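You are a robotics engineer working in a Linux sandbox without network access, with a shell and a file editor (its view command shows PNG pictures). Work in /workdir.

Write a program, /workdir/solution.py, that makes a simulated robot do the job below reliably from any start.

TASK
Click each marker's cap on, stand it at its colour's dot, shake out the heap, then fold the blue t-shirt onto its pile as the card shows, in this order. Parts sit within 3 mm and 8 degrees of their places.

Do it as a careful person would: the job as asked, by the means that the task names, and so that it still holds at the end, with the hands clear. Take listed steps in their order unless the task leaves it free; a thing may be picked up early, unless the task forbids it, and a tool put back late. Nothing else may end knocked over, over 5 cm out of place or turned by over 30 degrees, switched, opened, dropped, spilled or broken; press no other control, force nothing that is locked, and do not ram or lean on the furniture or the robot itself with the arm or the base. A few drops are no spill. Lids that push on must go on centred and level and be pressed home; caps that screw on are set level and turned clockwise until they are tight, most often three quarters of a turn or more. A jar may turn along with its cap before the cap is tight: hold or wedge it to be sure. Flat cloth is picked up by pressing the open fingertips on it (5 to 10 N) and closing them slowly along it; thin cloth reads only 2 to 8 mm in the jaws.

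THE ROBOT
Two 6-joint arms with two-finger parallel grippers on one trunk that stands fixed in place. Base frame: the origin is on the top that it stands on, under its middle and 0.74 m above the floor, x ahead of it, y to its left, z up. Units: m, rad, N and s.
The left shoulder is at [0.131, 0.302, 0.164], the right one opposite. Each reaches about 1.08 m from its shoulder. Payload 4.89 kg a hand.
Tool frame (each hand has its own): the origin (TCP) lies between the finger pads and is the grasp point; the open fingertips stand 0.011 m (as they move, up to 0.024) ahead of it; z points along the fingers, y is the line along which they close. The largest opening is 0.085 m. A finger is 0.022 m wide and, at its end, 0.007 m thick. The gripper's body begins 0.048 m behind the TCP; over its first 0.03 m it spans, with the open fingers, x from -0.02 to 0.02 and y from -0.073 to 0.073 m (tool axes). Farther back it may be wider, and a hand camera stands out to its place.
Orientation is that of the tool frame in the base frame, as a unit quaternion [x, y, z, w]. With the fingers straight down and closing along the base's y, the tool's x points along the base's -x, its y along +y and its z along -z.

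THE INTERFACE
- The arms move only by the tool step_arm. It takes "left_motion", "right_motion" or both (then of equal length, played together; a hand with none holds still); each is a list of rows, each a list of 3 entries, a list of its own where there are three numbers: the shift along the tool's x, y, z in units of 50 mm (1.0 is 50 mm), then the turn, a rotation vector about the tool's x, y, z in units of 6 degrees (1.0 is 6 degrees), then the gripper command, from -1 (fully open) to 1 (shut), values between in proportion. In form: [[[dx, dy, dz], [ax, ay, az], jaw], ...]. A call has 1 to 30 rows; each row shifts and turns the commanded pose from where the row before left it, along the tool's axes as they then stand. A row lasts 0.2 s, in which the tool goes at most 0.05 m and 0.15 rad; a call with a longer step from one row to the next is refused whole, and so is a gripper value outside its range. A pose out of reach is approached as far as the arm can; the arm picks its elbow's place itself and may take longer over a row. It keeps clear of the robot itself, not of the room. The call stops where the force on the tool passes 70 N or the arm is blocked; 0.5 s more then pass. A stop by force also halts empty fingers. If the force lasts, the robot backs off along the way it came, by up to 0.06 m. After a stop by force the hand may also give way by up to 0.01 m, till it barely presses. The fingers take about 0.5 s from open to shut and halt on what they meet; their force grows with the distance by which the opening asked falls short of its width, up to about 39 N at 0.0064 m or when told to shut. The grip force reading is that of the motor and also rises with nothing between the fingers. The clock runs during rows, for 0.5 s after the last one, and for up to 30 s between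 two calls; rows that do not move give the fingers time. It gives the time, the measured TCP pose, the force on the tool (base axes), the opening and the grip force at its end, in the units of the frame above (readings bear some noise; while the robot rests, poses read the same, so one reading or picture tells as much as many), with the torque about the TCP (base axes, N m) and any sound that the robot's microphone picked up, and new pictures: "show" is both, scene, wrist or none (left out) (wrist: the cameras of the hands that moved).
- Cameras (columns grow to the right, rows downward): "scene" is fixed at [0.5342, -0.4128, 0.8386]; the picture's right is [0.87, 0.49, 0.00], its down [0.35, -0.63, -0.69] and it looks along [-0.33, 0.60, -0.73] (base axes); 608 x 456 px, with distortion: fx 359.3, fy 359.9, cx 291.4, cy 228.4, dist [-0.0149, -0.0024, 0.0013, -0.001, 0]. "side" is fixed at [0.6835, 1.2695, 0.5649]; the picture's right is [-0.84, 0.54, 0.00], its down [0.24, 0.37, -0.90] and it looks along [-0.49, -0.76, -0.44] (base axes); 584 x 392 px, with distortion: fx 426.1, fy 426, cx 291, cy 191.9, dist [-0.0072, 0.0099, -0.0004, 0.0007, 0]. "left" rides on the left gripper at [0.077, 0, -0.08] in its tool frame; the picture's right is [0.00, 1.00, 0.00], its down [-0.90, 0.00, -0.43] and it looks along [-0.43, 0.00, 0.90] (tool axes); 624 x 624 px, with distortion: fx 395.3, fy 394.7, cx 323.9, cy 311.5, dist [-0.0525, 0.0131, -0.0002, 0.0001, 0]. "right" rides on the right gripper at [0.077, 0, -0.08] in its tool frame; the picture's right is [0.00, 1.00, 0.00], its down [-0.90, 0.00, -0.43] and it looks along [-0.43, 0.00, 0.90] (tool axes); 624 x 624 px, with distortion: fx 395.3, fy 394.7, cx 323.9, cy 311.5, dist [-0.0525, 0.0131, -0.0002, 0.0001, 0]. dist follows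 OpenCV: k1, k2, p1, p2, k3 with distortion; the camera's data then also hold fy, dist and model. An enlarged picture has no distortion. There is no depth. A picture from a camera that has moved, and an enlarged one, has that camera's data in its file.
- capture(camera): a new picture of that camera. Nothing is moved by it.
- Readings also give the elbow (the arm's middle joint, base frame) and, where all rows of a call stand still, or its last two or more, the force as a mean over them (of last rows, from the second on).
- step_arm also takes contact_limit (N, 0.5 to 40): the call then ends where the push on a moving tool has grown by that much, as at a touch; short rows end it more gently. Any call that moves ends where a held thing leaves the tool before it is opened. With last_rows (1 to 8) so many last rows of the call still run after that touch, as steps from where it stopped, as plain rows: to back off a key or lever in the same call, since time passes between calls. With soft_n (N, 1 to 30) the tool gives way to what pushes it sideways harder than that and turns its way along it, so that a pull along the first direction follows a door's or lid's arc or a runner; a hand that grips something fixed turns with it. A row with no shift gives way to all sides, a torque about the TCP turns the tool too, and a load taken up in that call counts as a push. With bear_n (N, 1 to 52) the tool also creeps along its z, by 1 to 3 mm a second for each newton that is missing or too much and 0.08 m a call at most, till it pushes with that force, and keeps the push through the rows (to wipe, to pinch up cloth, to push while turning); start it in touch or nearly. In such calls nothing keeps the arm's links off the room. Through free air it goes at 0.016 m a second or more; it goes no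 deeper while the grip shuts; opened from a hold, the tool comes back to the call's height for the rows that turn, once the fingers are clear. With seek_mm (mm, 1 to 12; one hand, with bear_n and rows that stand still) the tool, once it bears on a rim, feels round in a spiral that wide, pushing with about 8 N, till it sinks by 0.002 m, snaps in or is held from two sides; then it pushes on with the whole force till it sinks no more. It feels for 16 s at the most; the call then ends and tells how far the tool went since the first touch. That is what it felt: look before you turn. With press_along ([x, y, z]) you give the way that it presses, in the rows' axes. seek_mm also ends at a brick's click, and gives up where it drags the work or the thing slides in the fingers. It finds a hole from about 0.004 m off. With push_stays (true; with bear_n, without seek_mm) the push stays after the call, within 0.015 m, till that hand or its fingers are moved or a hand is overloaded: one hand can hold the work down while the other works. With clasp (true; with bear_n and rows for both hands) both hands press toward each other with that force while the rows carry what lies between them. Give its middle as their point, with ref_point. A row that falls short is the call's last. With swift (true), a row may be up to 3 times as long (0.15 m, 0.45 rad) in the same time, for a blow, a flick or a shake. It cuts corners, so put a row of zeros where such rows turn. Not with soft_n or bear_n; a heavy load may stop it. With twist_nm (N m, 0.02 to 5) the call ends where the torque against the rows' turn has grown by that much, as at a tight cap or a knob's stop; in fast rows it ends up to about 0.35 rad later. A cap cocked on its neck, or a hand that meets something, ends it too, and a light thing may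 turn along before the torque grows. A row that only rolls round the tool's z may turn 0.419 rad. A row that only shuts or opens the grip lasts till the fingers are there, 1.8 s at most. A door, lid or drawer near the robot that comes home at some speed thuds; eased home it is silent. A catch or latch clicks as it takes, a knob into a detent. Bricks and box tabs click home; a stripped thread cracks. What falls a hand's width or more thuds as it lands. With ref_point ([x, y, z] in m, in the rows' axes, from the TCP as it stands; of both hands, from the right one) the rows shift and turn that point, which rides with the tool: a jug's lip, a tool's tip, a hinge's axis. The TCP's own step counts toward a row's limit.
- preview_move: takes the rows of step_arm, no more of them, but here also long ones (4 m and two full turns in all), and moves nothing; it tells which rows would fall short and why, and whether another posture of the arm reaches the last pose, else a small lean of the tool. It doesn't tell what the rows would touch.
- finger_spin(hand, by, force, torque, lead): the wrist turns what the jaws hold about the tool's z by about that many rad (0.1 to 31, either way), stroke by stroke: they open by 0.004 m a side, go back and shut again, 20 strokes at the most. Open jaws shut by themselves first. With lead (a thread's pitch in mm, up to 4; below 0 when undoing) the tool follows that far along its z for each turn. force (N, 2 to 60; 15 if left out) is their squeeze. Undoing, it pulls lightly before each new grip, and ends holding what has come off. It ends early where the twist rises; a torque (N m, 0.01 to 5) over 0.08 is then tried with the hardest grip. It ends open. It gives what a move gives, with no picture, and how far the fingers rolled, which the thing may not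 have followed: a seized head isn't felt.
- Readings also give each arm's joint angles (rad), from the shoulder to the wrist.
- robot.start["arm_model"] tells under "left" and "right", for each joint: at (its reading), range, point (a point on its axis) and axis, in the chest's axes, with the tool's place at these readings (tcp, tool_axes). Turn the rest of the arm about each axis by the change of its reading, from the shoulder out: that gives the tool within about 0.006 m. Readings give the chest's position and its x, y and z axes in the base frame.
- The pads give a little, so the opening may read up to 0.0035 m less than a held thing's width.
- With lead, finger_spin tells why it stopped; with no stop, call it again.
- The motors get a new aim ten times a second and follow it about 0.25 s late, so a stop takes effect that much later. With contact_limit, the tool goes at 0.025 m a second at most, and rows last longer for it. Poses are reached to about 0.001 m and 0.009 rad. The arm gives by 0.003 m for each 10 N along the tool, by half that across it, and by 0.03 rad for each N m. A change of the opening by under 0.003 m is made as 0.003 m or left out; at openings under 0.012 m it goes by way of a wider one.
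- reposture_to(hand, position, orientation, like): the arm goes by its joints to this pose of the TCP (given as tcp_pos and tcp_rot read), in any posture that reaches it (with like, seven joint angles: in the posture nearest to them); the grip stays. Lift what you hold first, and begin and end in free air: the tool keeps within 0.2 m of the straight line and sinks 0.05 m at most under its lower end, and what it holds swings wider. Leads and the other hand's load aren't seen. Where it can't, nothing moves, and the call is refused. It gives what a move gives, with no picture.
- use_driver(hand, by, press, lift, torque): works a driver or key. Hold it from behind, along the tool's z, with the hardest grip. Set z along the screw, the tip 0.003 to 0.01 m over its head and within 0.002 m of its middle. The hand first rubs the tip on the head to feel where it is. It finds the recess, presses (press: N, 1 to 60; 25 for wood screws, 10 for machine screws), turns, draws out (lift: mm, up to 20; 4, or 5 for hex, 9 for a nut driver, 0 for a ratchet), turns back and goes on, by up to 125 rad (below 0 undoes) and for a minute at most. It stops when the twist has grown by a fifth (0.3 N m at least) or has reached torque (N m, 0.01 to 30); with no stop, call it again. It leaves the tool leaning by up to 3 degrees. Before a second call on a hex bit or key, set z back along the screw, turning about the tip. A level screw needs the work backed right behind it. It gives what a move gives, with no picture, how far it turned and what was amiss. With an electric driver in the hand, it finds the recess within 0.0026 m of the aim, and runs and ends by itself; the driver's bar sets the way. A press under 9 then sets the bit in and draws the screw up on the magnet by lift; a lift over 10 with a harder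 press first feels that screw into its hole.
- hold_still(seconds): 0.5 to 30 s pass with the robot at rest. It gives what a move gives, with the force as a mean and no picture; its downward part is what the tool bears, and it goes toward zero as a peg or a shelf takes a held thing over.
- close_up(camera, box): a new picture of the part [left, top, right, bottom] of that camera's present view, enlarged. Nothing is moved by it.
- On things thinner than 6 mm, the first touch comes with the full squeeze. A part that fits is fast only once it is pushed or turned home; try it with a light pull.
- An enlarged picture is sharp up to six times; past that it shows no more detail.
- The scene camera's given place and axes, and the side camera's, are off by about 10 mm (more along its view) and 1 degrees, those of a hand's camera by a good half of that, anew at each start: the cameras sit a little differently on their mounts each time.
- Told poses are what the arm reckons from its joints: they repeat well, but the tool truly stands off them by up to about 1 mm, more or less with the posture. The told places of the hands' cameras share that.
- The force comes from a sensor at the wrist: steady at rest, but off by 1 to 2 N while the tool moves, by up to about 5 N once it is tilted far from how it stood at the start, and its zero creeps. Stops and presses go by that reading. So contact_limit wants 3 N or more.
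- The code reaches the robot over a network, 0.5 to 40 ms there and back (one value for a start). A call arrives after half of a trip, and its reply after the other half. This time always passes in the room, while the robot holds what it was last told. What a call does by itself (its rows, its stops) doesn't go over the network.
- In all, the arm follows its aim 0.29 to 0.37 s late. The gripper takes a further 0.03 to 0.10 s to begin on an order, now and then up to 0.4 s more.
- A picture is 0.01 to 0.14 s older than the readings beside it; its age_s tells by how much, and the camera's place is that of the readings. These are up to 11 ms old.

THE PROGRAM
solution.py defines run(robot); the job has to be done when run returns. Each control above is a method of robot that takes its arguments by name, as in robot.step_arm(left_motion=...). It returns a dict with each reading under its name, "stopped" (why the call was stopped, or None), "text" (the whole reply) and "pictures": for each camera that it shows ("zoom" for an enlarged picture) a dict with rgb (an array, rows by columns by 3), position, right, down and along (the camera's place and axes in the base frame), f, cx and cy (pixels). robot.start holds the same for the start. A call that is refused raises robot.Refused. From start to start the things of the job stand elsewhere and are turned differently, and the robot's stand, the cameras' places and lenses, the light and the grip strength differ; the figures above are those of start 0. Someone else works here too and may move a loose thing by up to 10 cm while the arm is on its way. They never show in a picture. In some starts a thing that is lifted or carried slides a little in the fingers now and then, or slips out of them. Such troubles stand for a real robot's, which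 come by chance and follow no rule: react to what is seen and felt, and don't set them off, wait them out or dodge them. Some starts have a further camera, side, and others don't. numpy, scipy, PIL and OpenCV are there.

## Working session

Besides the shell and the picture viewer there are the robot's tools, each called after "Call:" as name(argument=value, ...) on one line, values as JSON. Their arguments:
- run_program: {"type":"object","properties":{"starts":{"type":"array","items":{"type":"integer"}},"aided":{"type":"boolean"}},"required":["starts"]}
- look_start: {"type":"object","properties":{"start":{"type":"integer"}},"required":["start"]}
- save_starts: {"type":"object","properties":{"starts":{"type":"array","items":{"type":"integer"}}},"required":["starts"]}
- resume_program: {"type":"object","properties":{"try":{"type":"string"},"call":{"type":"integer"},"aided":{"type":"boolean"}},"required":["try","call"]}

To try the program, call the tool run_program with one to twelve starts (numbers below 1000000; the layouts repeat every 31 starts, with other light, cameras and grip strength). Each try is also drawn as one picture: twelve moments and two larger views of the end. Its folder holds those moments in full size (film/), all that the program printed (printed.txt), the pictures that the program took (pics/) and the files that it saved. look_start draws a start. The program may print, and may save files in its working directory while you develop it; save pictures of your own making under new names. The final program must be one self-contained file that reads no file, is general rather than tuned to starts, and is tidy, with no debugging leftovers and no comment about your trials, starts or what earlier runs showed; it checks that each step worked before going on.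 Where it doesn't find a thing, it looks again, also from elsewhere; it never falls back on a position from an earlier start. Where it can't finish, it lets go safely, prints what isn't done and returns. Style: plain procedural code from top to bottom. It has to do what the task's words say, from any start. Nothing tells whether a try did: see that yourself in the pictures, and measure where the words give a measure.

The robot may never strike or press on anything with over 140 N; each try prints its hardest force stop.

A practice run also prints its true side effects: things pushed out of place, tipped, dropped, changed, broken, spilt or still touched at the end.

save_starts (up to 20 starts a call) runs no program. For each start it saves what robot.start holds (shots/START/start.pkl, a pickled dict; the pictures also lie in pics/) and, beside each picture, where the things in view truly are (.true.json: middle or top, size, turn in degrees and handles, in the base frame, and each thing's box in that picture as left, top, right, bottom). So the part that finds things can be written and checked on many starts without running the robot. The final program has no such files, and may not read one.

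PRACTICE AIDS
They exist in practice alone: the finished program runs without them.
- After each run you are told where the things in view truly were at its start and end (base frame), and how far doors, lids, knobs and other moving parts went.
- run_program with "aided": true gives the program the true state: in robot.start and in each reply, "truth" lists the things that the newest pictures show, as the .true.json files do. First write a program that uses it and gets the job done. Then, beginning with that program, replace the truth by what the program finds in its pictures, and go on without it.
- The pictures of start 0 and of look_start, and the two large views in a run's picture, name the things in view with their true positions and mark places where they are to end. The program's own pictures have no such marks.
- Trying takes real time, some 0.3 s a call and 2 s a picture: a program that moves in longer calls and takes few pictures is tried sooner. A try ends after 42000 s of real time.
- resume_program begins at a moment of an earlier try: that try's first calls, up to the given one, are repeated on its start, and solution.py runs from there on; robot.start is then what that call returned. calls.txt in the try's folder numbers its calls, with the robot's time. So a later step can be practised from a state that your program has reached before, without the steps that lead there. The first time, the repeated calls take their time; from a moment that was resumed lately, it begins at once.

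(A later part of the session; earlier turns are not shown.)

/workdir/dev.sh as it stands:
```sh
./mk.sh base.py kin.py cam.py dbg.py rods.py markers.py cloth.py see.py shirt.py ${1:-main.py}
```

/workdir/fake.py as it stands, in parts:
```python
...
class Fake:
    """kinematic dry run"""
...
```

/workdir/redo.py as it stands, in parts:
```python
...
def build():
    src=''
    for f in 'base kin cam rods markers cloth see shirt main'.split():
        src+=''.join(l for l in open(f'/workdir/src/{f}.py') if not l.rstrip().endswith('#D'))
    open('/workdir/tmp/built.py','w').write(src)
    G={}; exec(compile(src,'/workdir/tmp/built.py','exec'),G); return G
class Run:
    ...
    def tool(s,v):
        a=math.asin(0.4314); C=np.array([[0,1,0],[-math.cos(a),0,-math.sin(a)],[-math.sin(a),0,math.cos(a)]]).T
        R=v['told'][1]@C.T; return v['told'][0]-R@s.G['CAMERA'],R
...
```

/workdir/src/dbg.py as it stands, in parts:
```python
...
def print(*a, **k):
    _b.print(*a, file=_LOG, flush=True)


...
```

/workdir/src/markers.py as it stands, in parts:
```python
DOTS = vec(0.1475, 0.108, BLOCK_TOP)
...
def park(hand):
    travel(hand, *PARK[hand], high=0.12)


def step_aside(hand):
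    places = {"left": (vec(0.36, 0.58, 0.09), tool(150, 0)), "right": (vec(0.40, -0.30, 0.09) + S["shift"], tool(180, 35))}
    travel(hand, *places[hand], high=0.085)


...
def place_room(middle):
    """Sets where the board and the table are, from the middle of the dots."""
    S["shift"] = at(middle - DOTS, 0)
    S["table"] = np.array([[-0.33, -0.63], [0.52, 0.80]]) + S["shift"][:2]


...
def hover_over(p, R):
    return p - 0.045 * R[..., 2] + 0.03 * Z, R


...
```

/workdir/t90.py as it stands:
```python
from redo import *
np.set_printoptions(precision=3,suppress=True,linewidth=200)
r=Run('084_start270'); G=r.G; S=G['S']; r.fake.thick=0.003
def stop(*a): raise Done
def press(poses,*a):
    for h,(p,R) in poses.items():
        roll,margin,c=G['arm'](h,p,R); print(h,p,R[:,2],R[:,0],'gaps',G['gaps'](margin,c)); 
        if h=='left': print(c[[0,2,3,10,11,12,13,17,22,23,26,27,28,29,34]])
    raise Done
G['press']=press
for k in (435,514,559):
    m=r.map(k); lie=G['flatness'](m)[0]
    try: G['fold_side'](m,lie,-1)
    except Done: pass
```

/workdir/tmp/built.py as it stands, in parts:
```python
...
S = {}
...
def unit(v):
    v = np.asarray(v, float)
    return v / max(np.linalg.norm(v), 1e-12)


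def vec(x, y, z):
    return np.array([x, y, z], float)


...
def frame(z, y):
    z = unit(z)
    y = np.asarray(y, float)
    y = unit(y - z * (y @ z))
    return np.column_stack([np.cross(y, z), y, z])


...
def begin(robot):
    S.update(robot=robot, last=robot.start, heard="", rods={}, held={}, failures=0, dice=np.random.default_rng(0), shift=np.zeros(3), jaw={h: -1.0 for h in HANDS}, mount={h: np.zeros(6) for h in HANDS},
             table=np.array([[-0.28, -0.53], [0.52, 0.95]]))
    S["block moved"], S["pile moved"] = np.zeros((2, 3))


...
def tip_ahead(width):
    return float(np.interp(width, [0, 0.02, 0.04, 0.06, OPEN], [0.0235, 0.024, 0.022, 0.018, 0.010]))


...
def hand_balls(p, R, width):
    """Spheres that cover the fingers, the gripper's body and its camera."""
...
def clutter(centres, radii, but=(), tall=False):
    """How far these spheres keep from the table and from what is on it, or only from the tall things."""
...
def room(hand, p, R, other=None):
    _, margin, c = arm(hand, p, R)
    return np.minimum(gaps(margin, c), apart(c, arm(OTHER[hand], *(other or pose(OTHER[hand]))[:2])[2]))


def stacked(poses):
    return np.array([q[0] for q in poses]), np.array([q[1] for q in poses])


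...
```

```bash
cd /workdir && ls -la runs/086_start273/; tail -8 runs/086_start273/calls.txt; cat runs/086_start273/*.txt | grep -v step_arm | tail -20 | cut -c1-300; head -30 src/dbg.py
```

```text
total 940
drwxr-xr-x   3 agent agent   4096 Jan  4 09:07 .
drwxr-xr-x 301 agent agent  12288 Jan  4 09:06 ..
-rw-r--r--   1 agent agent   4810 Jan  1  1970 calls.txt
drwxr-xr-x   2 agent agent   4096 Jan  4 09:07 film
-rw-r--r--   1 agent agent 821244 Jan  1  1970 film.png
-rw-r--r--   1 agent agent    868 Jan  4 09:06 log.txt
-rw-r--r--   1 agent agent      0 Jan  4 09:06 printed.txt
-rw-r--r--   1 agent agent 106018 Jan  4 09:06 solution.py
233 427.8 s capture
234 429.1 s step_arm
235 431.0 s step_arm
236 432.7 s step_arm
237 433.8 s step_arm
238 433.8 s preview_move
239 436.1 s step_arm
240 441.0 s step_arm
228 416.2 s capture
230 418.3 s capture
233 427.8 s capture
238 433.8 s preview_move
[ 0.159 -0.339  0.027] [[ 0.331  0.916 -0.227]
 [ 0.748 -0.401 -0.529]
 [-0.575  0.005 -0.818]] 0.005118109570817486 (np.float64(2.4781009439980375), array(0.071))
   ## preview_move every row is in reach 
an arm fell short of its goal
time: 436.1
left_tcp_pos: [0.3387, 0.7185, 0.3209]
left_tcp_rot: [-0.001, 1.0, 0.004, 0.003]
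left_contact_force: [0.0, -0.1, 0.1]
left_wrist_torque: [0.02, -0.01, -0.01]
left_gripper_width: 0.0365
left_grip_force: 0.0
left_joint angles: [-1.155, -0.257, 0.0, 1.862, 1.613, 1.569, -1.154]
left_elbow: 
[ 0.187 -0.34   0.063] 0.02697239746033267 0.042
[ 0.4   -0.399  0.089]

import time as _time, os as _os, re as _re, builtins as _b
_T0 = _time.time()
_m = _re.search(r"start(\d+)", _os.getcwd())
START = int(_m.group(1)) if _m else int(_os.environ.get("START", 0))
np.set_printoptions(precision=3, suppress=True, linewidth=200)
_LOG = open("log.txt", "w") if _m else None


def print(*a, **k):
    _b.print(*a, file=_LOG, flush=True)


def say(tag=""):
    r = S["last"]
    print(f"[{tag}] t={r['time']} wall={_time.time() - _T0:.0f}", *[f"| {h[0]} {np.round(r[h + '_tcp_pos'], 3).tolist()} F{r[h + '_contact_force']} w{r[h + '_gripper_width']:.4f}" for h in HANDS])


def shot(*cams):
    out = None
    for c in cams:
        r = S["robot"].capture(camera=c)
        for t in r.get("truth") or []:
            if t["name"] == "blue t-shirt":
                out = t
    if out:
        print("   truth", out["own_corners"], out["neck"], out["lies_open"], out["top_z"])
    return out
```

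```bash
cd /workdir && python t90.py | grep -E "^(left|right)"; (for s in 270 256 258 259; do N=1 python redo.py 084_start$s; done > tmp/r1.txt 2>&1 &  for s in 248 251 252 254 260 264; do N=1 python redo.py 084_start$s; done > tmp/r2.txt 2>&1; wait); cat tmp/r1.txt tmp/r2.txt | cut -c1-200
```

```text
right [0.185 0.363 0.024] [-0.67   0.225 -0.707] [-0.67   0.225  0.707] gaps 0.004539177383448376
left [0.024 0.655 0.026] [ 0.459 -0.199 -0.866] [ 0.794 -0.345  0.5  ] gaps 0.019518833018505308
right [0.183 0.36  0.024] [-0.577  0.409 -0.707] [-0.577  0.409  0.707] gaps 0.0037361189937752948
left [0.017 0.656 0.026] [ 0.469 -0.173 -0.866] [ 0.813 -0.299  0.5  ] gaps 0.015732545618469415
right [0.187 0.361 0.024] [-0.597  0.379 -0.707] [-0.597  0.379  0.707] gaps 0.00646435006135667
left [0.02  0.663 0.026] [ 0.477 -0.149 -0.866] [ 0.827 -0.258  0.5  ] gaps 0.01561395639677328
shift [-0.   0.1  0. ] best [0.349 0.4   1.85 ]
== 358 [ 0.155  0.351 89.249] share 0.00 widest 0.157 shoulder y 0.787
!! call 15 (10 rows) close {('right', 'gaps'): (0.004, 5)} {'left': [-0.02, 0.67, 0.1], 'right': [0.17, 0.35, 0.1]}
   spread [ 0.15   0.356 88.259] [1] ok
== 378 [  0.324   0.374 100.005] share 0.85 widest 0.021 shoulder y 0.832
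   smooth [  0.324   0.374 100.005] [] ok
== 391 [ 0.319  0.375 98.759] share 0.90 widest 0.018 shoulder y 0.831
   smooth [ 0.319  0.375 98.759] [] ok
== 398 [ 0.32   0.375 98.829] share 0.91 widest 0.018 shoulder y 0.831
   smooth [ 0.32   0.375 98.829] [] ok
== 403 [ 0.32   0.375 98.795] share 0.90 widest 0.018 shoulder y 0.831
   smooth [ 0.32   0.375 98.795] [] ok
== 419 [  0.328   0.392 103.8  ] share 0.00 widest 0.020 shoulder y 0.853
!! call 35 (9 rows) close {('right', 'gaps'): (0.004, 4)} {'left': [-0.02, 0.66, 0.1], 'right': [0.17, 0.35, 0.1]}
   spread [  0.333   0.396 104.86 ] [1] ok
== 435 [  0.337   0.378 101.43 ] share 0.98 widest 0.015 shoulder y 0.837
   fold [  0.337   0.378 101.43 ] [] ok
== 446 [  0.337   0.378 101.388] share 0.97 widest 0.014 shoulder y 0.837
   fold [  0.337   0.378 101.388] [] ok
== 451 [  0.337   0.378 101.352] share 0.97 widest 0.014 shoulder y 0.837
   fold [  0.337   0.378 101.352] [] ok
== 479 [ 0.218  0.346 98.546] share 0.60 widest 0.202 shoulder y 0.802
!! call 80 (10 rows) close {('right', 'gaps'): (0.004, 5)} {'left': [-0.02, 0.68, 0.1], 'right': [0.17, 0.35, 0.1]}
   spread [ 0.198  0.347 96.425] [1] ok
== 498 [  0.318   0.364 101.001] share 0.00 widest 0.038 shoulder y 0.823
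!! call 92 (9 rows) close {('right', 'gaps'): (0.004, 4)} {'left': [-0.02, 0.66, 0.1], 'right': [0.17, 0.35, 0.1]}
   spread [ 0.317  0.336 98.855] [1] ok
== 514 [  0.341   0.392 104.707] share 0.96 widest 0.018 shoulder y 0.854
   fold [  0.341   0.392 104.707] [] ok
== 523 [  0.341   0.392 104.816] share 0.96 widest 0.018 shoulder y 0.854
   fold [  0.341   0.392 104.816] [] ok
== 528 [  0.339   0.391 104.349] share 0.96 widest 0.016 shoulder y 0.853
   fold [  0.339   0.391 104.349] [] ok
== 543 [  0.341   0.38  100.604] share 0.00 widest 0.013 shoulder y 0.839
!! call 134 (9 rows) close {('right', 'gaps'): (0.004, 4)} {'left': [-0.02, 0.66, 0.1], 'right': [0.17, 0.35, 0.1]}
   spread [  0.376   0.383 105.485] [1] ok
== 559 [  0.345   0.401 107.556] share 0.90 widest 0.024 shoulder y 0.865
   smooth [  0.345   0.401 107.556] [] ok
== 573 [  0.354   0.397 109.273] share 0.62 widest 0.173 shoulder y 0.861
!! call 146 (9 rows) close {('right', 'gaps'): (0.004, 4)} {'left': [-0.02, 0.67, 0.1], 'right': [0.17, 0.35, 0.1]}
   spread [  0.348   0.403 108.457] [1] ok
== 585 [  0.28    0.37  109.539] share 0.39 widest 0.255 shoulder y 0.834
shift [-0.   0.1  0. ] best [0.348 0.4   1.85 ]
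== 313 [ 0.173  0.343 92.279] share 0.00 widest 0.204 shoulder y 0.787
!! call 15 (10 rows) close {('right', 'gaps'): (0.003, 5)} {'left': [-0.03, 0.68, 0.1], 'right': [0.17, 0.35, 0.1]}
   spread [ 0.17   0.346 91.832] [1] ok
== 333 [  0.319   0.374 100.716] share 0.95 widest 0.013 shoulder y 0.833
   fold [  0.319   0.374 100.716] [] ok
== 347 [ 0.314  0.37  99.813] share 0.62 widest 0.187 shoulder y 0.828
!! call 38 (10 rows) close {('right', 'gaps'): (0.003, 5)} {'left': [-0.03, 0.67, 0.1], 'right': [0.17, 0.35, 0.1]}
   spread [ 0.31   0.376 99.159] [1] ok
== 360 [ 0.4    0.381 99.274] share 0.49 widest 0.186 shoulder y 0.837
shift [0.  0.1 0. ] best [0.349 0.4   1.85 ]
== 342 [ 0.164  0.324 93.184] share 0.00 widest 0.252 shoulder y 0.77
!! call 1 (15 rows) close {('left', 'other'): (0.001, 10)} {'left': [0.4, 0.69, 0.1]}
!! call 13 (9 rows) close {('right', 'gaps'): (0.004, 4)} {'left': [-0.02, 0.67, 0.1], 'right': [0.17, 0.35, 0.1]}
   spread [ 0.157  0.33  92.16 ] [1] ok
== 361 [ 0.279  0.324 91.736] share 0.66 widest 0.038 shoulder y 0.767
!! call 28 (6 rows) close {('left', 'other'): (-0.011, 5), ('right', 'other'): (-0.011, 5)} {'left': [0.13, 0.77, 0.04], 'right': [0.18, 0.35, 0.04]}
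!! call 29 (5 rows) close {('left', 'other'): (-0.011, 0), ('right', 'other'): (-0.011, 0)} {'left': [0.14, 0.77, 0.07], 'right': [0.18, 0.35, 0.07]}
   smooth [ 0.279  0.324 91.736] [] ok
== 382 [ 0.27   0.353 89.46 ] share 0.72 widest 0.020 shoulder y 0.789
   smooth [ 0.27   0.353 89.46 ] [] ok
== 399 [  0.329   0.389 104.776] share 0.00 widest 0.055 shoulder y 0.851
!! call 57 (9 rows) close {('right', 'gaps'): (0.004, 4)} {'left': [-0.02, 0.66, 0.1], 'right': [0.17, 0.35, 0.1]}
   spread [  0.332   0.388 105.343] [1] ok
== 416 [  0.331   0.383 102.153] share 0.91 widest 0.015 shoulder y 0.843
   smooth [  0.331   0.383 102.153] [] ok
== 430 [  0.332   0.379 102.479] share 0.59 widest 0.186 shoulder y 0.839
!! call 70 (10 rows) close {('right', 'gaps'): (0.004, 5)} {'left': [-0.02, 0.67, 0.1], 'right': [0.17, 0.35, 0.1]}
   spread [  0.326   0.391 101.328] [1] ok
== 444 [  0.413   0.392 101.385] share 0.48 widest 0.184 shoulder y 0.851
shift [0.  0.1 0. ] best [0.349 0.4   1.85 ]
== 298 [ 0.165  0.341 93.9  ] share 0.00 widest 0.195 shoulder y 0.788
!! call 15 (10 rows) close {('right', 'gaps'): (0.004, 5)} {'left': [-0.02, 0.68, 0.1], 'right': [0.17, 0.35, 0.1]}
   spread [ 0.173  0.338 94.988] [1] ok
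== 319 [  0.348   0.382 101.519] share 0.92 widest 0.018 shoulder y 0.842
!! call 19 (5 rows) close {('right', 'gaps'): (0.004, 4)} {'left': [0.03, 0.66, 0.04], 'right': [0.2, 0.36, 0.04]}
!! call 20 (3 rows) close {('right', 'gaps'): (0.004, 2)} {'left': [0.03, 0.66, 0.04], 'right': [0.2, 0.36, 0.04]}
!! call 21 (3 rows) close {('right', 'gaps'): (0.004, 2)} {'left': [0.03, 0.66, 0.04], 'right': [0.2, 0.36, 0.04]}
!! call 22 (3 rows) close {('right', 'gaps'): (0.004, 2)} {'left': [0.03, 0.66, 0.04], 'right': [0.2, 0.36, 0.04]}
!! call 23 (5 rows) close {('right', 'gaps'): (0.004, 4)} {'left': [0.03, 0.66, 0.04], 'right': [0.2, 0.36, 0.04]}
   fold [  0.348   0.382 101.519] [] ok
== 334 [  0.35    0.376 102.173] share 0.59 widest 0.177 shoulder y 0.836
!! call 38 (10 rows) close {('right', 'gaps'): (0.004, 5)} {'left': [-0.02, 0.67, 0.1], 'right': [0.17, 0.35, 0.1]}
   spread [  0.345   0.38  101.374] [1] ok
== 347 [  0.272   0.358 101.616] share 0.37 widest 0.253 shoulder y 0.818
shift [-0. -0.  0.] best [0.347 0.34  1.815]
== 294 [ 0.165  0.266 87.769] share 0.00 widest 0.232 shoulder y 0.698
   spread [ 0.161  0.27  87.191] [1] ok
== 310 [ 0.341  0.317 98.931] share 0.95 widest 0.013 shoulder y 0.773
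   fold [ 0.341  0.317 98.931] [] ok
== 323 [  0.344   0.313 100.191] share 0.59 widest 0.174 shoulder y 0.771
   spread [ 0.336  0.322 98.551] [1] ok
== 336 [ 0.42   0.325 99.886] share 0.51 widest 0.160 shoulder y 0.783
shift [0.05 0.05 0.  ] best [0.399 0.35  1.85 ]
== 396 [ 0.227  0.305 89.793] share 0.00 widest 0.228 shoulder y 0.743
   spread [ 0.222  0.31  88.829] [1] ok
== 411 [ 0.369  0.316 99.911] share 0.92 widest 0.022 shoulder y 0.774
   fold [ 0.369  0.316 99.911] [] ok
== 423 [ 0.364  0.316 99.664] share 0.59 widest 0.169 shoulder y 0.774
   spread [ 0.36   0.325 98.753] [1] ok
== 434 [ 0.283  0.3   99.427] share 0.36 widest 0.249 shoulder y 0.757
shift [-0.   0.1  0. ] best [0.349 0.4   1.85 ]
== 386 [ 0.162  0.346 89.792] share 0.00 widest 0.125 shoulder y 0.783
!! call 1 (17 rows) close {('left', 'other'): (0.001, 9)} {'left': [0.42, 0.69, 0.1]}
!! call 14 (10 rows) close {('right', 'gaps'): (0.004, 5)} {'left': [-0.02, 0.68, 0.1], 'right': [0.17, 0.35, 0.1]}
   spread [ 0.157  0.353 88.831] [1] ok
== 404 [ 0.327  0.369 98.051] share 0.82 widest 0.021 shoulder y 0.824
   smooth [ 0.327  0.369 98.051] [] ok
== 417 [ 0.328  0.369 98.124] share 0.96 widest 0.012 shoulder y 0.824
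   fold [ 0.328  0.369 98.124] [] ok
== 431 [ 0.325  0.363 97.569] share 0.58 widest 0.183 shoulder y 0.817
!! call 44 (10 rows) close {('right', 'gaps'): (0.004, 5)} {'left': [-0.02, 0.67, 0.1], 'right': [0.17, 0.35, 0.1]}
   spread [ 0.316  0.368 95.632] [1] ok
== 443 [ 0.404  0.373 96.641] share 0.48 widest 0.156 shoulder y 0.825
shift [0. 0. 0.] best [0.347 0.34  1.815]
== 313 [ 0.177  0.272 91.406] share 0.00 widest 0.227 shoulder y 0.714
   spread [ 0.173  0.275 90.842] [1] ok
== 330 [ 0.315  0.297 94.196] share 0.82 widest 0.023 shoulder y 0.745
   smooth [ 0.315  0.297 94.196] [] ok
== 343 [ 0.304  0.296 92.671] share 0.90 widest 0.019 shoulder y 0.741
   smooth [ 0.304  0.296 92.671] [] ok
== 355 [ 0.295  0.295 91.263] share 0.95 widest 0.018 shoulder y 0.736
   fold [ 0.295  0.295 91.263] [] ok
== 369 [ 0.273  0.295 88.386] share 0.57 widest 0.186 shoulder y 0.728
   spread [ 0.272  0.296 88.264] [1] ok
== 382 [ 0.367  0.291 89.558] share 0.50 widest 0.157 shoulder y 0.728
shift [0.05  0.049 0.   ] best [0.398 0.35  1.85 ]
== 302 [ 0.202  0.315 88.977] share 0.00 widest 0.241 shoulder y 0.75
   spread [ 0.197  0.321 88.09 ] [1] ok
== 318 [  0.385   0.334 103.399] share 0.99 widest 0.010 shoulder y 0.795
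   fold [  0.385   0.334 103.399] [] ok
== 330 [  0.387   0.331 104.603] share 0.62 widest 0.172 shoulder y 0.793
   spread [  0.379   0.342 103.011] [1] ok
== 342 [  0.3     0.306 103.503] share 0.37 widest 0.257 shoulder y 0.768
   shake_out [-0.919 -0.39   0.   ] [] ok
shift [-0.  0.  0.] best [0.347 0.34  1.815]
== 322 [  0.239   0.263 100.939] share 0.00 widest 0.205 shoulder y 0.722
   spread [ 0.226  0.261 98.685] [1] ok
== 338 [ 0.33   0.319 99.523] share 0.87 widest 0.013 shoulder y 0.776
   smooth [ 0.33   0.319 99.523] [] ok
== 350 [ 0.331  0.32  99.86 ] share 0.99 widest 0.011 shoulder y 0.778
   fold [ 0.331  0.32  99.86 ] [] ok
== 363 [  0.332   0.316 100.666] share 0.62 widest 0.178 shoulder y 0.775
   spread [  0.328   0.321 100.132] [1] ok
== 376 [  0.255   0.299 100.784] share 0.39 widest 0.259 shoulder y 0.758
```

```bash
cd /workdir && cat dry2.py; cat src/m1.py src/b1.py
```

```text
"""kinematic dry run of the cloth steps with drawn maps"""
import sys, os, numpy as np, traceback, cv2
from fake import Fake
np.set_printoptions(precision=3,suppress=True,linewidth=200)
for n in sys.argv[1:]:
    os.environ['START']=n
    G={}
    exec(open('solution.py').read(),G)
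    f=Fake(int(n)%31,G); f.thick=0.007
    tags=[]
    G['keep']=lambda tag,views: tags.append(tag)
    G['film']=lambda *a: None
    G['say']=lambda t='': print('!!',tags[-1],t) if t[:5] in ('pinch','slide') else None
    G['print']=lambda *a: print('!!',*a) if a[0] in ('CRASH','STUCK','failed') else None
    G['find_print']=lambda m: np.zeros(2) if (tags[-1] in ('diag','pile','bare') or (os.environ.get('FLIP') and tags.count('flat')==1)) else None
    def relief(views,grid):
        h=np.full(grid.shape[:2],0.07); h[-30:]=0.06; h[20,20]=float(os.environ.get('BUMP',0.09)); return h
    G['relief']=relief
    def cloth_map(views,z,limit=0,G=G,tags=tags):
        S=G['S']; sh=S['shift']; tag=tags[-1]; H=G['HALF_SHIRT']; full=np.vstack([H,(H*[1,-1])[::-1]]); lie=G['best_lie'](); W=0.098
        if tag=='stuck': return None
        if tag=='heap': poly=np.array([(-.04,.87),(.14,.92),(.13,1.04),(-0.02,1.01)])+sh[:2]+[float(os.environ.get('HX',0)),0]
        elif tag=='tail': poly=np.array([(.47,.05),(.4,.3),(.25,.3),(.38,.04)])+[sh[0],max(.31,.31+sh[1])]
        elif tag in('pile','bare'): poly=np.array([(-1,-1),(1,-1),(1,1),(-1,1)])*[.122,.1075]+[.35,.081]+sh[:2]
        else:
            if tag=='diag': lie=np.array([.174+sh[0]+.27*max(sh[1],0),max(.29,.27+sh[1])+.03,1.36+max(sh[1],0)]); full=np.vstack([H[1:],(H*[1,-1])[:4:-1]])
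            if tag=='flat' and os.environ.get('RIM'): lie=lie-[0.02,G['from_rim'](lie)+0.02,0.14]
            if tag=='one': full=np.clip(full,[-1,-W],[1,1])
            if tag in('strip','dragged'): full=np.clip(full,[-1,-W],[1,W])
            if tag=='half': full=np.clip(full,[.235,-W],[1,W])
            if tag in('half','dragged'): lie=np.r_[G['on_shirt']((0.346+sh[0]+float(os.environ.get('NX',0)),0.312+sh[1],1.6),-0.476,0)[:2],1.6]
            poly=G['on_shirt'](lie,*full.T)[:,:2]
        body=np.zeros(G['CELLS'],np.uint8); cv2.fillPoly(body,[((poly-G['CORNER'])/0.002)[:,::-1].round().astype(np.int32)],1); body=body>0
        nd=G['ndimage']
        return dict(rgb=np.zeros((*body.shape,3),np.uint8),seen=np.ones_like(body),body=body,points=G['CORNER']+0.002*np.argwhere(body),outside=np.where(body,.5-nd.distance_transform_edt(body),nd.distance_transform_edt(~body)-.5)*.002)
    G['cloth_map']=cloth_map
    def hl(G=G):
        G['approach']({"right": G['lookout']("right", G['at'](G['tip_of']('left'), 0.3), 0.5, (90, 75, 105), None, (80, 70, 60))}); return 0.45
    G['hanging_length']=hl
    print('!! start',n)
    G['run'](f)
    print('!! time',f.r['time'])


def run(robot):
    global V
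    begin(robot)
    V = {"off": 0.0015 * (START in (5, 8, 28, 29))}
    def job():
        set_up_cameras()
        place_markers()
        travel("left", *ASIDE, high=0.12)
        slide_block(np.zeros(3))
        print("RESULT", [c for c in COLOURS if not stands(c)], S["last"]["time"])
    guarded(job)


def run(robot):
    begin(robot)
    prepare()
    def job():
        quick_setup()
        pretend_slid()
        try:
            fold_shirt()
            print("RESULT ok")
        except Stuck:
            inspect()
    guarded(job)
```

```bash
cd /workdir && ./dev.sh b1.py; (python dry2.py 4 13 > tmp/r1.txt 2>&1 & python dry2.py 3 0 29 > tmp/r2.txt 2>&1; wait); cat tmp/r1.txt tmp/r2.txt | grep -E "^!!|Error|Trace" | grep -v "'gaps'): (0.00[34]" | cut -c1-170
```

```text
!! start 4
!! heap pinch l[286.  -0.] cost 1
!! tail pinch r[236. -30.] cost 15
!! diag pinch r[84. 30.] l[229.  15.] cost 124
!! flat pinch r[146.  45.] l[341.  30.] cost 111
!! one pinch r[106.  30.] l[251.  15.] cost 18
!! bare pinch r[151.  30.] l[241.  15.] cost 22
!! pile pinch l[182.   0.] r[  2. -14.] cost 8
!! time 308.2
!! start 13
!! heap pinch l[286.   0.] cost 1
!! tail pinch r[236. -15.] cost 1
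!! diag pinch r[78. -0.] l[223.   0.] cost 21
!! flat pinch r[280. -15.] l[315.  58.] cost 26
!! one pinch r[280. -15.] l[ 65. -15.] cost 3
!! bare pinch r[145.  30.] l[235.  15.] cost 9
!! pile pinch l[182.   0.] r[  2. -14.] cost 6
!! time 314.6
!! start 3
!! heap pinch l[279.   0.] cost 1
!! tail pinch r[236. -15.] cost 4
!! diag pinch r[81. 15.] l[226.  15.] cost 27
!! flat pinch r[106.  15.] l[321.  45.] cost 25
!! one pinch r[106.  30.] l[71. -0.] cost 5
!! bare pinch r[151.  15.] l[241.  15.] cost 5
!! pile pinch l[182.   0.] r[  2. -14.] cost 6
!! time 284.7
!! start 0
!! heap pinch l[284.  -0.] cost 1
!! tail pinch r[236. -15.] cost 3
!! diag pinch r[78.  0.] l[223.  -0.] cost 25
!! flat pinch r[104.  30.] l[319.  45.] cost 38
!! one pinch r[284. -15.] l[249.  15.] cost 9
!! bare pinch r[148.  30.] l[238.  15.] cost 12
!! pile pinch l[182.   0.] r[  2. -14.] cost 6
!! time 306.1
!! start 29
!! heap pinch l[278.   0.] cost 1
!! tail pinch r[236. -15.] cost 1
!! diag pinch r[258.   0.] l[223.  -0.] cost 19
!! flat pinch r[102.  15.] l[317.  45.] cost 28
!! one pinch r[282. -15.] l[ 66. -15.] cost 6
!! bare pinch r[146.  30.] l[236.  15.] cost 10
!! pile pinch l[182.   0.] r[  2. -14.] cost 6
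!! time 314.2
```

```bash
cd /workdir && ./dev.sh m1.py
```

```text
(no output)
```

Call:
run_program(starts=[273,304,335,300])

```text
start 273: the program ran to its end; ended at 492 s after 271 calls; force stops 0; side effects: none; picture: runs/087_start273/film.png
truly, at the start (base frame, m): red marker middle [0.34, -0.221, 0.017], turned 104.0 degrees; yellow marker middle [0.45, -0.221, 0.017], turned 104.0 degrees; green marker middle [0.285, -0.221, 0.017], turned 104.0 degrees; purple marker middle [0.395, -0.221, 0.017], turned 104.0 degrees; red marker cap middle [0.175, -0.143, 0.019], turned -168.0 degrees; yellow marker cap middle [0.111, -0.16, 0.019], turned 159.0 degrees; green marker cap middle [0.244, -0.24, 0.019], turned -137.0 degrees; purple marker cap middle [0.155, -0.34, 0.009], turned -123.0 degrees; blue t-shirt middle [0.058, 0.838, -0.005], its own corners (two of the hem, then the upper outer ends) [[0.047, 0.758, -0.038], [0.035, 0.835, -0.039], [0.157, 0.846, -0.039], [-0.02, 0.783, -0.037]], the middle of its top edge [0.117, 0.925, -0.038], 18% lying open; folded blue t-shirt middle [0.35, -0.019, 0.04], turned 91.0 degrees; folded blue t-shirt middle [0.342, -0.024, 0.019], turned 89.0 degrees; class board middle [0.285, -0.102, 0.011], turned 90.0 degrees; marker block middle [0.127, 0.008, 0.029], turned 90.0 degrees
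truly, at the end (base frame, m): red marker middle [0.118, -0.054, 0.083], turned -29.0 degrees; yellow marker middle [0.118, -0.011, 0.083], turned -31.0 degrees; green marker middle [0.119, 0.028, 0.083], turned -30.0 degrees; purple marker middle [0.118, 0.067, 0.083], turned -8.0 degrees; red marker cap middle [0.118, -0.054, 0.138], turned -105.0 degrees; yellow marker cap middle [0.118, -0.011, 0.138], turned 79.0 degrees; green marker cap middle [0.119, 0.028, 0.138], turned -119.0 degrees; purple marker cap middle [0.118, 0.067, 0.138], turned 136.0 degrees; blue t-shirt middle [0.058, 0.838, -0.005], its own corners (two of the hem, then the upper outer ends) [[0.047, 0.758, -0.038], [0.035, 0.835, -0.039], [0.157, 0.846, -0.039], [-0.02, 0.783, -0.037]], the middle of its top edge [0.117, 0.925, -0.038], 18% lying open; folded blue t-shirt middle [0.35, -0.019, 0.04], turned 91.0 degrees; folded blue t-shirt middle [0.342, -0.024, 0.019], turned 89.0 degrees; marker block middle [0.126, 0.008, 0.029], turned 90.0 degrees; class board middle [0.285, -0.102, 0.011], turned 90.0 degrees

start 304: the program ran to its end; ended at 620 s after 366 calls; force stops 0; side effects: none; picture: runs/087_start304/film.png
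truly, at the start (base frame, m): red marker middle [0.34, -0.221, 0.017], turned 104.0 degrees; yellow marker middle [0.45, -0.221, 0.017], turned 104.0 degrees; green marker middle [0.285, -0.221, 0.017], turned 104.0 degrees; purple marker middle [0.395, -0.221, 0.017], turned 104.0 degrees; red marker cap middle [0.175, -0.143, 0.019], turned -168.0 degrees; yellow marker cap middle [0.111, -0.16, 0.019], turned 159.0 degrees; green marker cap middle [0.244, -0.24, 0.019], turned -137.0 degrees; purple marker cap middle [0.155, -0.34, 0.009], turned -123.0 degrees; blue t-shirt middle [0.058, 0.838, -0.005], its own corners (two of the hem, then the upper outer ends) [[0.047, 0.758, -0.038], [0.035, 0.835, -0.039], [0.157, 0.846, -0.039], [-0.02, 0.783, -0.037]], the middle of its top edge [0.117, 0.925, -0.038], 18% lying open; folded blue t-shirt middle [0.35, -0.019, 0.04], turned 91.0 degrees; folded blue t-shirt middle [0.342, -0.024, 0.019], turned 89.0 degrees; class board middle [0.285, -0.102, 0.011], turned 90.0 degrees; marker block middle [0.127, 0.008, 0.029], turned 90.0 degrees
truly, at the end (base frame, m): red marker middle [0.347, -0.225, 0.018], turned -164.0 degrees; yellow marker middle [0.451, -0.224, 0.018], turned -38.0 degrees; green marker middle [0.292, -0.225, 0.018], turned -2.0 degrees; purple marker middle [0.395, -0.221, 0.017], turned 103.0 degrees; red marker cap middle [0.347, -0.17, 0.018], turned -180.0 degrees; yellow marker cap middle [0.451, -0.169, 0.018], turned -180.0 degrees; green marker cap middle [0.292, -0.169, 0.018], turned -180.0 degrees; purple marker cap middle [0.148, -0.335, 0.01], turned -118.0 degrees; blue t-shirt middle [0.058, 0.838, -0.005], its own corners (two of the hem, then the upper outer ends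) [[0.047, 0.758, -0.038], [0.035, 0.835, -0.039], [0.157, 0.846, -0.039], [-0.02, 0.783, -0.037]], the middle of its top edge [0.117, 0.925, -0.038], 18% lying open; folded blue t-shirt middle [0.35, -0.019, 0.04], turned 91.0 degrees; marker block middle [0.127, 0.008, 0.029], turned 90.0 degrees; folded blue t-shirt middle [0.342, -0.024, 0.019], turned 89.0 degrees; class board middle [0.285, -0.102, 0.011], turned 90.0 degrees; rag middle [0.099, 1.064, -0.015], its own corners [[0.035, 1.041, -0.032], [0.099, 0.982, -0.021], [0.046, 1.025, 0.019], [0.112, 1.176, -0.039]], 21% lying open

start 335: the program ran to its end; ended at 479 s after 240 calls; force stops 0; side effects: none; picture: runs/087_start335/film.png
truly, at the start (base frame, m): red marker middle [0.34, -0.221, 0.017], turned 104.0 degrees; yellow marker middle [0.45, -0.221, 0.017], turned 104.0 degrees; green marker middle [0.285, -0.221, 0.017], turned 104.0 degrees; purple marker middle [0.395, -0.221, 0.017], turned 104.0 degrees; red marker cap middle [0.175, -0.143, 0.019], turned -168.0 degrees; yellow marker cap middle [0.111, -0.16, 0.019], turned 159.0 degrees; green marker cap middle [0.244, -0.24, 0.019], turned -137.0 degrees; purple marker cap middle [0.155, -0.34, 0.009], turned -123.0 degrees; blue t-shirt middle [0.058, 0.838, -0.005], its own corners (two of the hem, then the upper outer ends) [[0.047, 0.758, -0.038], [0.035, 0.835, -0.039], [0.157, 0.846, -0.039], [-0.02, 0.783, -0.037]], the middle of its top edge [0.117, 0.925, -0.038], 18% lying open; folded blue t-shirt middle [0.35, -0.019, 0.04], turned 91.0 degrees; folded blue t-shirt middle [0.342, -0.024, 0.019], turned 89.0 degrees; class board middle [0.285, -0.102, 0.011], turned 90.0 degrees; marker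 block middle [0.127, 0.008, 0.029], turned 90.0 degrees
truly, at the end (base frame, m): red marker middle [0.119, -0.052, 0.083], turned -31.0 degrees; yellow marker middle [0.119, -0.013, 0.083], turned -29.0 degrees; green marker middle [0.118, 0.029, 0.083], turned -37.0 degrees; purple marker middle [0.118, 0.068, 0.083], turned 69.0 degrees; red marker cap middle [0.119, -0.052, 0.138], turned -106.0 degrees; yellow marker cap middle [0.119, -0.013, 0.138], turned 75.0 degrees; green marker cap middle [0.118, 0.029, 0.138], turned -112.0 degrees; purple marker cap middle [0.118, 0.068, 0.138], turned -8.0 degrees; blue t-shirt middle [0.058, 0.838, -0.005], its own corners (two of the hem, then the upper outer ends) [[0.047, 0.758, -0.038], [0.035, 0.835, -0.039], [0.157, 0.846, -0.039], [-0.02, 0.783, -0.037]], the middle of its top edge [0.117, 0.925, -0.038], 18% lying open; folded blue t-shirt middle [0.35, -0.019, 0.04], turned 91.0 degrees; folded blue t-shirt middle [0.342, -0.024, 0.019], turned 89.0 degrees; marker block middle [0.127, 0.008, 0.029], turned 90.0 degrees; class board middle [0.285, -0.102, 0.011], turned 90.0 degrees; rag middle [0.099, 1.064, -0.015], its own corners [[0.035, 1.041, -0.032], [0.099, 0.982, -0.021], [0.046, 1.025, 0.019], [0.112, 1.176, -0.039]], 21% lying open

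start 300: the program ran to its end; ended at 445 s after 244 calls; force stops 0; side effects: none; picture: runs/087_start300/film.png
truly, at the start (base frame, m): red marker middle [0.34, -0.221, 0.017], turned 105.0 degrees; yellow marker middle [0.45, -0.221, 0.017], turned 105.0 degrees; green marker middle [0.285, -0.221, 0.017], turned 105.0 degrees; purple marker middle [0.395, -0.221, 0.017], turned 105.0 degrees; red marker cap middle [0.192, -0.212, 0.019], turned 143.0 degrees; yellow marker cap middle [0.101, -0.113, 0.019], turned 103.0 degrees; green marker cap middle [0.193, -0.274, 0.019], turned 59.0 degrees; purple marker cap middle [0.079, -0.29, 0.017], turned -152.0 degrees; blue t-shirt middle [0.068, 0.851, -0.005], its own corners (two of the hem, then the upper outer ends) [[0.064, 0.77, -0.038], [0.045, 0.846, -0.039], [0.166, 0.868, -0.039], [-0.005, 0.79, -0.037]], the middle of its top edge [0.119, 0.944, -0.038], 17% lying open; folded blue t-shirt middle [0.35, -0.019, 0.04], turned 91.0 degrees; folded blue t-shirt middle [0.342, -0.024, 0.019], turned 89.0 degrees; class board middle [0.285, -0.102, 0.011], turned 90.0 degrees; marker block middle [0.127, 0.008, 0.029], turned 90.0 degrees
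truly, at the end (base frame, m): red marker middle [0.118, -0.051, 0.083], turned -29.0 degrees; yellow marker middle [0.118, -0.012, 0.083], turned -36.0 degrees; green marker middle [0.118, 0.029, 0.083], turned -29.0 degrees; purple marker middle [0.116, 0.068, 0.083], turned 1.0 degrees; red marker cap middle [0.118, -0.051, 0.138], turned 35.0 degrees; yellow marker cap middle [0.118, -0.012, 0.138], turned 71.0 degrees; green marker cap middle [0.118, 0.029, 0.138], turned -106.0 degrees; purple marker cap middle [0.116, 0.068, 0.138], turned -134.0 degrees; blue t-shirt middle [0.068, 0.851, -0.005], its own corners (two of the hem, then the upper outer ends) [[0.064, 0.77, -0.038], [0.045, 0.846, -0.039], [0.166, 0.868, -0.039], [-0.005, 0.79, -0.037]], the middle of its top edge [0.119, 0.944, -0.038], 17% lying open; folded blue t-shirt middle [0.35, -0.019, 0.04], turned 91.0 degrees; folded blue t-shirt middle [0.342, -0.024, 0.019], turned 89.0 degrees; marker block middle [0.126, 0.008, 0.029], turned 90.0 degrees; class board middle [0.285, -0.102, 0.011], turned 90.0 degrees; rag middle [0.099, 1.064, -0.015], its own corners [[0.035, 1.041, -0.032], [0.099, 0.982, -0.021], [0.046, 1.025, 0.019], [0.112, 1.176, -0.039]], 21% lying open
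```

```bash
cd /workdir; for s in 273 304 335 300; do echo "=== $s"; grep -E "purple', 'cap'|purple cap|drag|Setback|RESULT|preview|##" runs/087_start$s/log.txt | cut -c1-210; done
```

```text
=== 273
   ('purple', 'cap') [ 0.156 -0.338  0.014] [-0.85   0.527  0.   ] 0.0007 False
   ## step_arm the right tool went since the first touch: [-0.0009, -0.0009, -0.0006] 
   ## step_arm heard: snap 
   ## step_arm heard: snap 
   ## step_arm heard: snap 
pick right purple cap moved [0. 0. 0.] z [-0.47  -0.171 -0.866] x [ 0.741 -0.609 -0.282] 0.0245 287.6
pick right purple cap moved [-0. -0.  0.] z [-0.122  0.228 -0.966] x [-0.675  0.694  0.249] 0.0345 329.6
   ## step_arm heard: snap 
pick right purple capped moved [-0.    -0.002  0.   ] z [-0.    -0.342 -0.94 ] x [ 0.001  0.94  -0.342] 0.0345 387.3
RESULT [] 491.5
=== 304
   ('purple', 'cap') [ 0.155 -0.34   0.009] [-0.852  0.524  0.   ] 0.0005 True
   ## step_arm the right tool went since the first touch: [-0.0011, -0.0016, 0.0006] 
   ## step_arm heard: snap 
   ## step_arm heard: snap 
   ## step_arm heard: snap 
drag ('purple', 'cap') 0.026068492631956087 [-0.542 -0.542 -0.643] [-0.707  0.707  0.   ] [ 0.06  -0.037 -0.   ]
[dragged] t=269.2 wall=297 | l [0.363, 0.58, 0.09] F[0.8, -0.1, -0.5] w0.0333 | r [0.211, -0.371, 0.035] F[0.0, 0.2, 0.4] w0.0000
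   ('purple', 'cap') [ 0.148 -0.336  0.009] [-0.891  0.454  0.   ] 0.0009 True
Setback: the purple cap can't be reached.
STUCK the purple cap can't be reached ['click_cap', 'move_into_the_open', 'make_room'] 287.1
   ('purple', 'cap') [ 0.148 -0.337  0.009] [-0.895  0.447  0.   ] 0.0009 True
Setback: the purple cap can't be reached.
STUCK the purple cap can't be reached ['click_cap', 'move_into_the_open', 'make_room'] 315.1
   ('purple', 'cap') [ 0.147 -0.336  0.009] [-0.895  0.445  0.   ] 0.0007 True
Setback: the purple cap can't be reached.
STUCK the purple cap can't be reached ['click_cap', 'move_into_the_open', 'make_room'] 343.8
   ('purple', 'cap') [ 0.148 -0.336  0.009] [-0.892  0.452  0.   ] 0.0007 True
Setback: the purple cap can't be reached.
STUCK the purple cap can't be reached ['click_cap', 'move_into_the_open', 'make_room'] 373.1
   ('purple', 'cap') [ 0.148 -0.337  0.009] [-0.894  0.449  0.   ] 0.0008 True
Setback: the purple cap can't be reached.
STUCK the purple cap can't be reached ['click_cap', 'move_into_the_open', 'make_room'] 403.4
   ('purple', 'cap') [ 0.148 -0.337  0.009] [-0.893  0.449  0.   ] 0.0008 True
Setback: the purple cap can't be reached.
STUCK the purple cap can't be reached ['click_cap', 'move_into_the_open', 'make_room'] 431.2
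   ('purple', 'cap') [ 0.148 -0.336  0.009] [-0.888  0.459  0.   ] 0.0008 True
Setback: the purple cap can't be reached.
STUCK the purple cap can't be reached ['click_cap', 'move_into_the_open', 'make_room'] 459.7
   ('purple', 'cap') [ 0.147 -0.336  0.009] [-0.895  0.446  0.   ] 0.0008 True
Setback: the purple cap can't be reached.
STUCK the purple cap can't be reached ['click_cap', 'move_into_the_open', 'make_room'] 487.9
   ('purple', 'cap') [ 0.148 -0.336  0.009] [-0.893  0.45   0.   ] 0.0007 True
Setback: the purple cap can't be reached.
STUCK the purple cap can't be reached ['click_cap', 'move_into_the_open', 'make_room'] 515.8
   ('purple', 'cap') [ 0.147 -0.336  0.009] [-0.887  0.462  0.   ] 0.0007 True
Setback: the purple cap can't be reached.
STUCK the purple cap can't be reached ['click_cap', 'move_into_the_open', 'make_room'] 543.6
   ('purple', 'cap') [ 0.148 -0.336  0.009] [-0.886  0.464  0.   ] 0.0008 True
Setback: the purple cap can't be reached.
STUCK the purple cap can't be reached ['click_cap', 'move_into_the_open', 'make_room'] 572.5
   ('purple', 'cap') [ 0.148 -0.336  0.009] [-0.89   0.455  0.   ] 0.0007 True 
RESULT ['red', 'yellow', 'green', 'purple'] 619.9
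=== 335
   ('purple', 'cap') [ 0.156 -0.339  0.014] [-0.845  0.534  0.   ] 0.0009 False
   ## step_arm the right tool went since the first touch: [-0.0014, -0.0007, 0.0006] 
   ## step_arm the right tool went since the first touch: [0.0017, 0.0014, 0.0003] 
   ## step_arm heard: snap 
   ## step_arm the right tool went since the first touch: [0.0006, 0.0031, -0.0004] 
   ## step_arm heard: snap 
   ## step_arm heard: snap 
pick right purple cap moved [0. 0. 0.] z [-0.47  -0.171 -0.866] x [ 0.737 -0.616 -0.278] 0.0245 290.8
pick right purple cap moved [0.003 0.007 0.   ] z [ 0.  0. -1.] x [ 0.682 -0.732  0.   ] 0.0345 314.2
   ## step_arm heard: snap 
pick right purple capped moved [ 0.008 -0.002  0.   ] z [-0.004 -0.342 -0.94 ] x [ 0.011  0.94  -0.342] 0.0345 378.1
RESULT [] 478.7
=== 300
   ('purple', 'cap') [ 0.08  -0.29   0.015] [-0.861  0.509  0.   ] 0.0018 False
   ## step_arm heard: snap 
   ## step_arm heard: snap 
   ## step_arm heard: snap 
pick right purple cap moved [0. 0. 0.] z [ 0.542 -0.455 -0.707] x [ 0.674 -0.268  0.689] 0.0345 246.6
pick right purple cap moved [-0.004  0.006  0.   ] z [ 0.  0. -1.] x [ 0.697 -0.717  0.   ] 0.0345 273.9
   ## step_arm heard: snap 
pick right purple capped moved [ 0.001 -0.002  0.   ] z [ 0.001 -0.342 -0.94 ] x [-0.003  0.94  -0.342] 0.0345 340.4
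RESULT [] 444.9
```

```bash
cd /workdir && cat > t101.py <<'EOF'
from redo import *
import itertools
np.set_printoptions(precision=3,suppress=True,linewidth=200)
G=build(); globals().update({k:v for k,v in G.items() if k[0]!='_'}); f=Fake(25,G); begin(f)
place_room(DOTS+[0,-0.1,0]); park('left'); park('right'); step_aside('left'); step_aside('right')
for c,a in [((0.155,-0.34,0.009),(-0.852,0.524,0)),((0.148,-0.336,0.009),(-0.89,0.454,0))]:
    rod=dict(colour='purple',kind='cap',length=0.042,centre=vec(*c),axis=unit(a),level=True); S['rods']={('purple','cap'):rod}
    out=[]
    for hand in ('right','left'):
      for tilt in range(0,66,5):
        for heading in range(0,360,10 if tilt else 360):
          z=tool(heading,tilt)[:,2]
          if abs(z@rod['axis'])>0.85: continue
          for spot,side in itertools.product((0,0.007,-0.007,-0.011,-0.014,-0.017),(1,-1)):
            across=unit(np.cross(z,rod['axis'])); R=frame(z,side*across); point=rod['centre']+spot*rod['axis']; sine=abs(z@rod['axis'])
            p=point-(tip_ahead(0.0185)-0.0036-(0.0068-0.0036-0.0074*sine)/math.sqrt(1-sine**2))*z
            free=room(hand,*stacked([(p,R),(p+0.015*Z,R),hover_over(p,R)]))
            cl=[clutter(*hand_balls(p,R,w),but=[('purple','cap')]) for w in (0.0185,0.0245,0.0345)]
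            if free.min()>-0.005 and min(cl[:2])>-0.004: out.append((hand,tilt,heading,spot,side,free.round(3),np.round(cl,4),round(z@rod['axis'],2),round(across[2],2)))
    print(c,len(out))
    for o in sorted(out,key=lambda o:-min(o[5].min()-0.006,3*(min(o[6][:2])-0.001)))[:25]: print(*o)
EOF
python t101.py; ls runs/087_start304/pics | tail -70 | head -20
```

```text
(0.155, -0.34, 0.009) 98
right 40 160 -0.011 -1 [0.012 0.005 0.004] [ 0. -0. -0.] 0.63 -0.17
right 40 160 -0.014 -1 [0.013 0.007 0.007] [ 0. -0. -0.] 0.63 -0.17
right 40 160 -0.017 -1 [0.013 0.01  0.009] [ 0. -0. -0.] 0.63 -0.17
right 45 160 0 -1 [0.01  0.005 0.003] [-0.    -0.001 -0.001] 0.69 -0.2
right 45 160 -0.007 -1 [0.01  0.011 0.009] [-0.    -0.001 -0.001] 0.69 -0.2
right 45 160 -0.011 -1 [0.01  0.014 0.012] [-0.    -0.001 -0.001] 0.69 -0.2
right 45 160 -0.014 -1 [0.01  0.016 0.014] [-0.    -0.001 -0.001] 0.69 -0.2
right 45 160 -0.017 -1 [0.01  0.018 0.016] [-0.    -0.001 -0.001] 0.69 -0.2
right 30 170 -0.017 -1 [ 0.006 -0.     0.005] [-0.    -0.001 -0.001] 0.46 -0.21
right 40 160 -0.007 -1 [0.008 0.001 0.   ] [ 0. -0. -0.] 0.63 -0.17
right 35 170 -0.007 -1 [0.009 0.003 0.006] [-0.001 -0.001 -0.002] 0.53 -0.25
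right 35 170 -0.011 -1 [0.012 0.006 0.009] [-0.001 -0.001 -0.002] 0.53 -0.25
right 35 170 -0.014 -1 [0.015 0.008 0.011] [-0.001 -0.001 -0.002] 0.53 -0.25
right 35 170 -0.017 -1 [0.016 0.011 0.013] [-0.001 -0.001 -0.002] 0.53 -0.25
right 55 160 -0.011 1 [-0.    -0.001  0.025] [-0.001 -0.002 -0.003] 0.8 -0.28
right 55 160 -0.014 1 [0.    0.002 0.027] [-0.001 -0.002 -0.003] 0.8 -0.28
right 55 160 -0.017 1 [0.001 0.005 0.029] [-0.001 -0.002 -0.003] 0.8 -0.28
right 30 180 -0.007 -1 [0.008 0.001 0.008] [-0.001 -0.002 -0.003] 0.43 -0.29
right 30 180 -0.011 -1 [0.01  0.004 0.011] [-0.001 -0.002 -0.003] 0.43 -0.29
right 30 180 -0.014 -1 [0.013 0.007 0.013] [-0.001 -0.002 -0.003] 0.43 -0.29
right 30 180 -0.017 -1 [0.015 0.009 0.015] [-0.001 -0.002 -0.003] 0.43 -0.29
right 25 180 -0.017 -1 [ 0.002 -0.003  0.007] [-0.001 -0.001 -0.001] 0.36 -0.24
right 25 190 -0.007 -1 [ 0.001 -0.002  0.003] [-0.002 -0.002 -0.003] 0.32 -0.3
right 25 190 -0.011 -1 [0.003 0.    0.006] [-0.002 -0.002 -0.003] 0.32 -0.3
right 25 190 -0.014 -1 [0.004 0.002 0.009] [-0.002 -0.002 -0.003] 0.32 -0.3
(0.148, -0.336, 0.009) 63
right 35 170 -0.014 -1 [0.009 0.002 0.005] [-0.    -0.001 -0.001] 0.55 -0.2
right 35 170 -0.017 -1 [0.011 0.005 0.008] [-0.    -0.001 -0.001] 0.55 -0.2
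right 35 170 -0.011 -1 [ 0.007 -0.     0.003] [-0.    -0.001 -0.003] 0.55 -0.2
right 40 170 -0.007 -1 [0.011 0.007 0.007] [-0.001 -0.001 -0.004] 0.61 -0.24
right 40 170 -0.011 -1 [0.012 0.01  0.01 ] [-0.001 -0.001 -0.002] 0.61 -0.24
right 40 170 -0.014 -1 [0.014 0.013 0.013] [-0.001 -0.001 -0.002] 0.61 -0.24
right 40 170 -0.017 -1 [0.014 0.015 0.015] [-0.001 -0.001 -0.002] 0.61 -0.24
right 30 180 -0.011 -1 [ 0.005 -0.001  0.006] [-0.001 -0.001 -0.005] 0.45 -0.25
right 30 180 -0.014 -1 [0.008 0.001 0.008] [-0.001 -0.001 -0.003] 0.45 -0.25
right 30 180 -0.017 -1 [0.01  0.004 0.01 ] [-0.001 -0.001 -0.002] 0.45 -0.25
right 25 190 -0.017 -1 [ 0.003 -0.     0.009] [-0.001 -0.002 -0.003] 0.34 -0.27
right 25 190 -0.014 -1 [ 0.002 -0.002  0.007] [-0.001 -0.002 -0.004] 0.34 -0.27
right 55 160 -0.017 1 [-0.    -0.002  0.024] [ 0.    -0.    -0.001] 0.81 -0.17
right 45 170 -0.007 -1 [0.008 0.012 0.014] [-0.001 -0.002 -0.004] 0.68 -0.28
right 45 170 -0.011 -1 [0.008 0.014 0.017] [-0.001 -0.002 -0.003] 0.68 -0.28
right 45 170 -0.014 -1 [0.007 0.015 0.019] [-0.001 -0.002 -0.003] 0.68 -0.28
right 45 170 -0.017 -1 [0.007 0.017 0.022] [-0.001 -0.002 -0.003] 0.68 -0.28
right 35 180 -0.007 -1 [0.011 0.007 0.01 ] [-0.002 -0.002 -0.006] 0.51 -0.3
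right 35 180 -0.011 -1 [0.012 0.01  0.013] [-0.002 -0.002 -0.004] 0.51 -0.3
right 35 180 -0.014 -1 [0.014 0.012 0.016] [-0.002 -0.002 -0.003] 0.51 -0.3
right 35 180 -0.017 -1 [0.014 0.015 0.018] [-0.002 -0.002 -0.003] 0.51 -0.3
right 30 180 -0.007 -1 [ 0.002 -0.004  0.003] [-0.001 -0.002 -0.006] 0.45 -0.25
right 35 170 -0.007 -1 [ 0.003 -0.004 -0.001] [-0.    -0.001 -0.004] 0.55 -0.2
right 25 200 -0.011 -1 [0.002 0.002 0.007] [-0.002 -0.002 -0.007] 0.29 -0.32
right 25 200 -0.014 -1 [0.003 0.004 0.01 ] [-0.002 -0.002 -0.005] 0.29 -0.32
319_right.json
319_right.png
321_right.json
321_right.png
323_right.json
323_right.png
325_right.json
325_right.png
327_right.json
327_right.png
336_right.json
336_right.png
338_right.json
338_right.png
340_right.json
340_right.png
342_right.json
342_right.png
344_right.json
344_right.png
```

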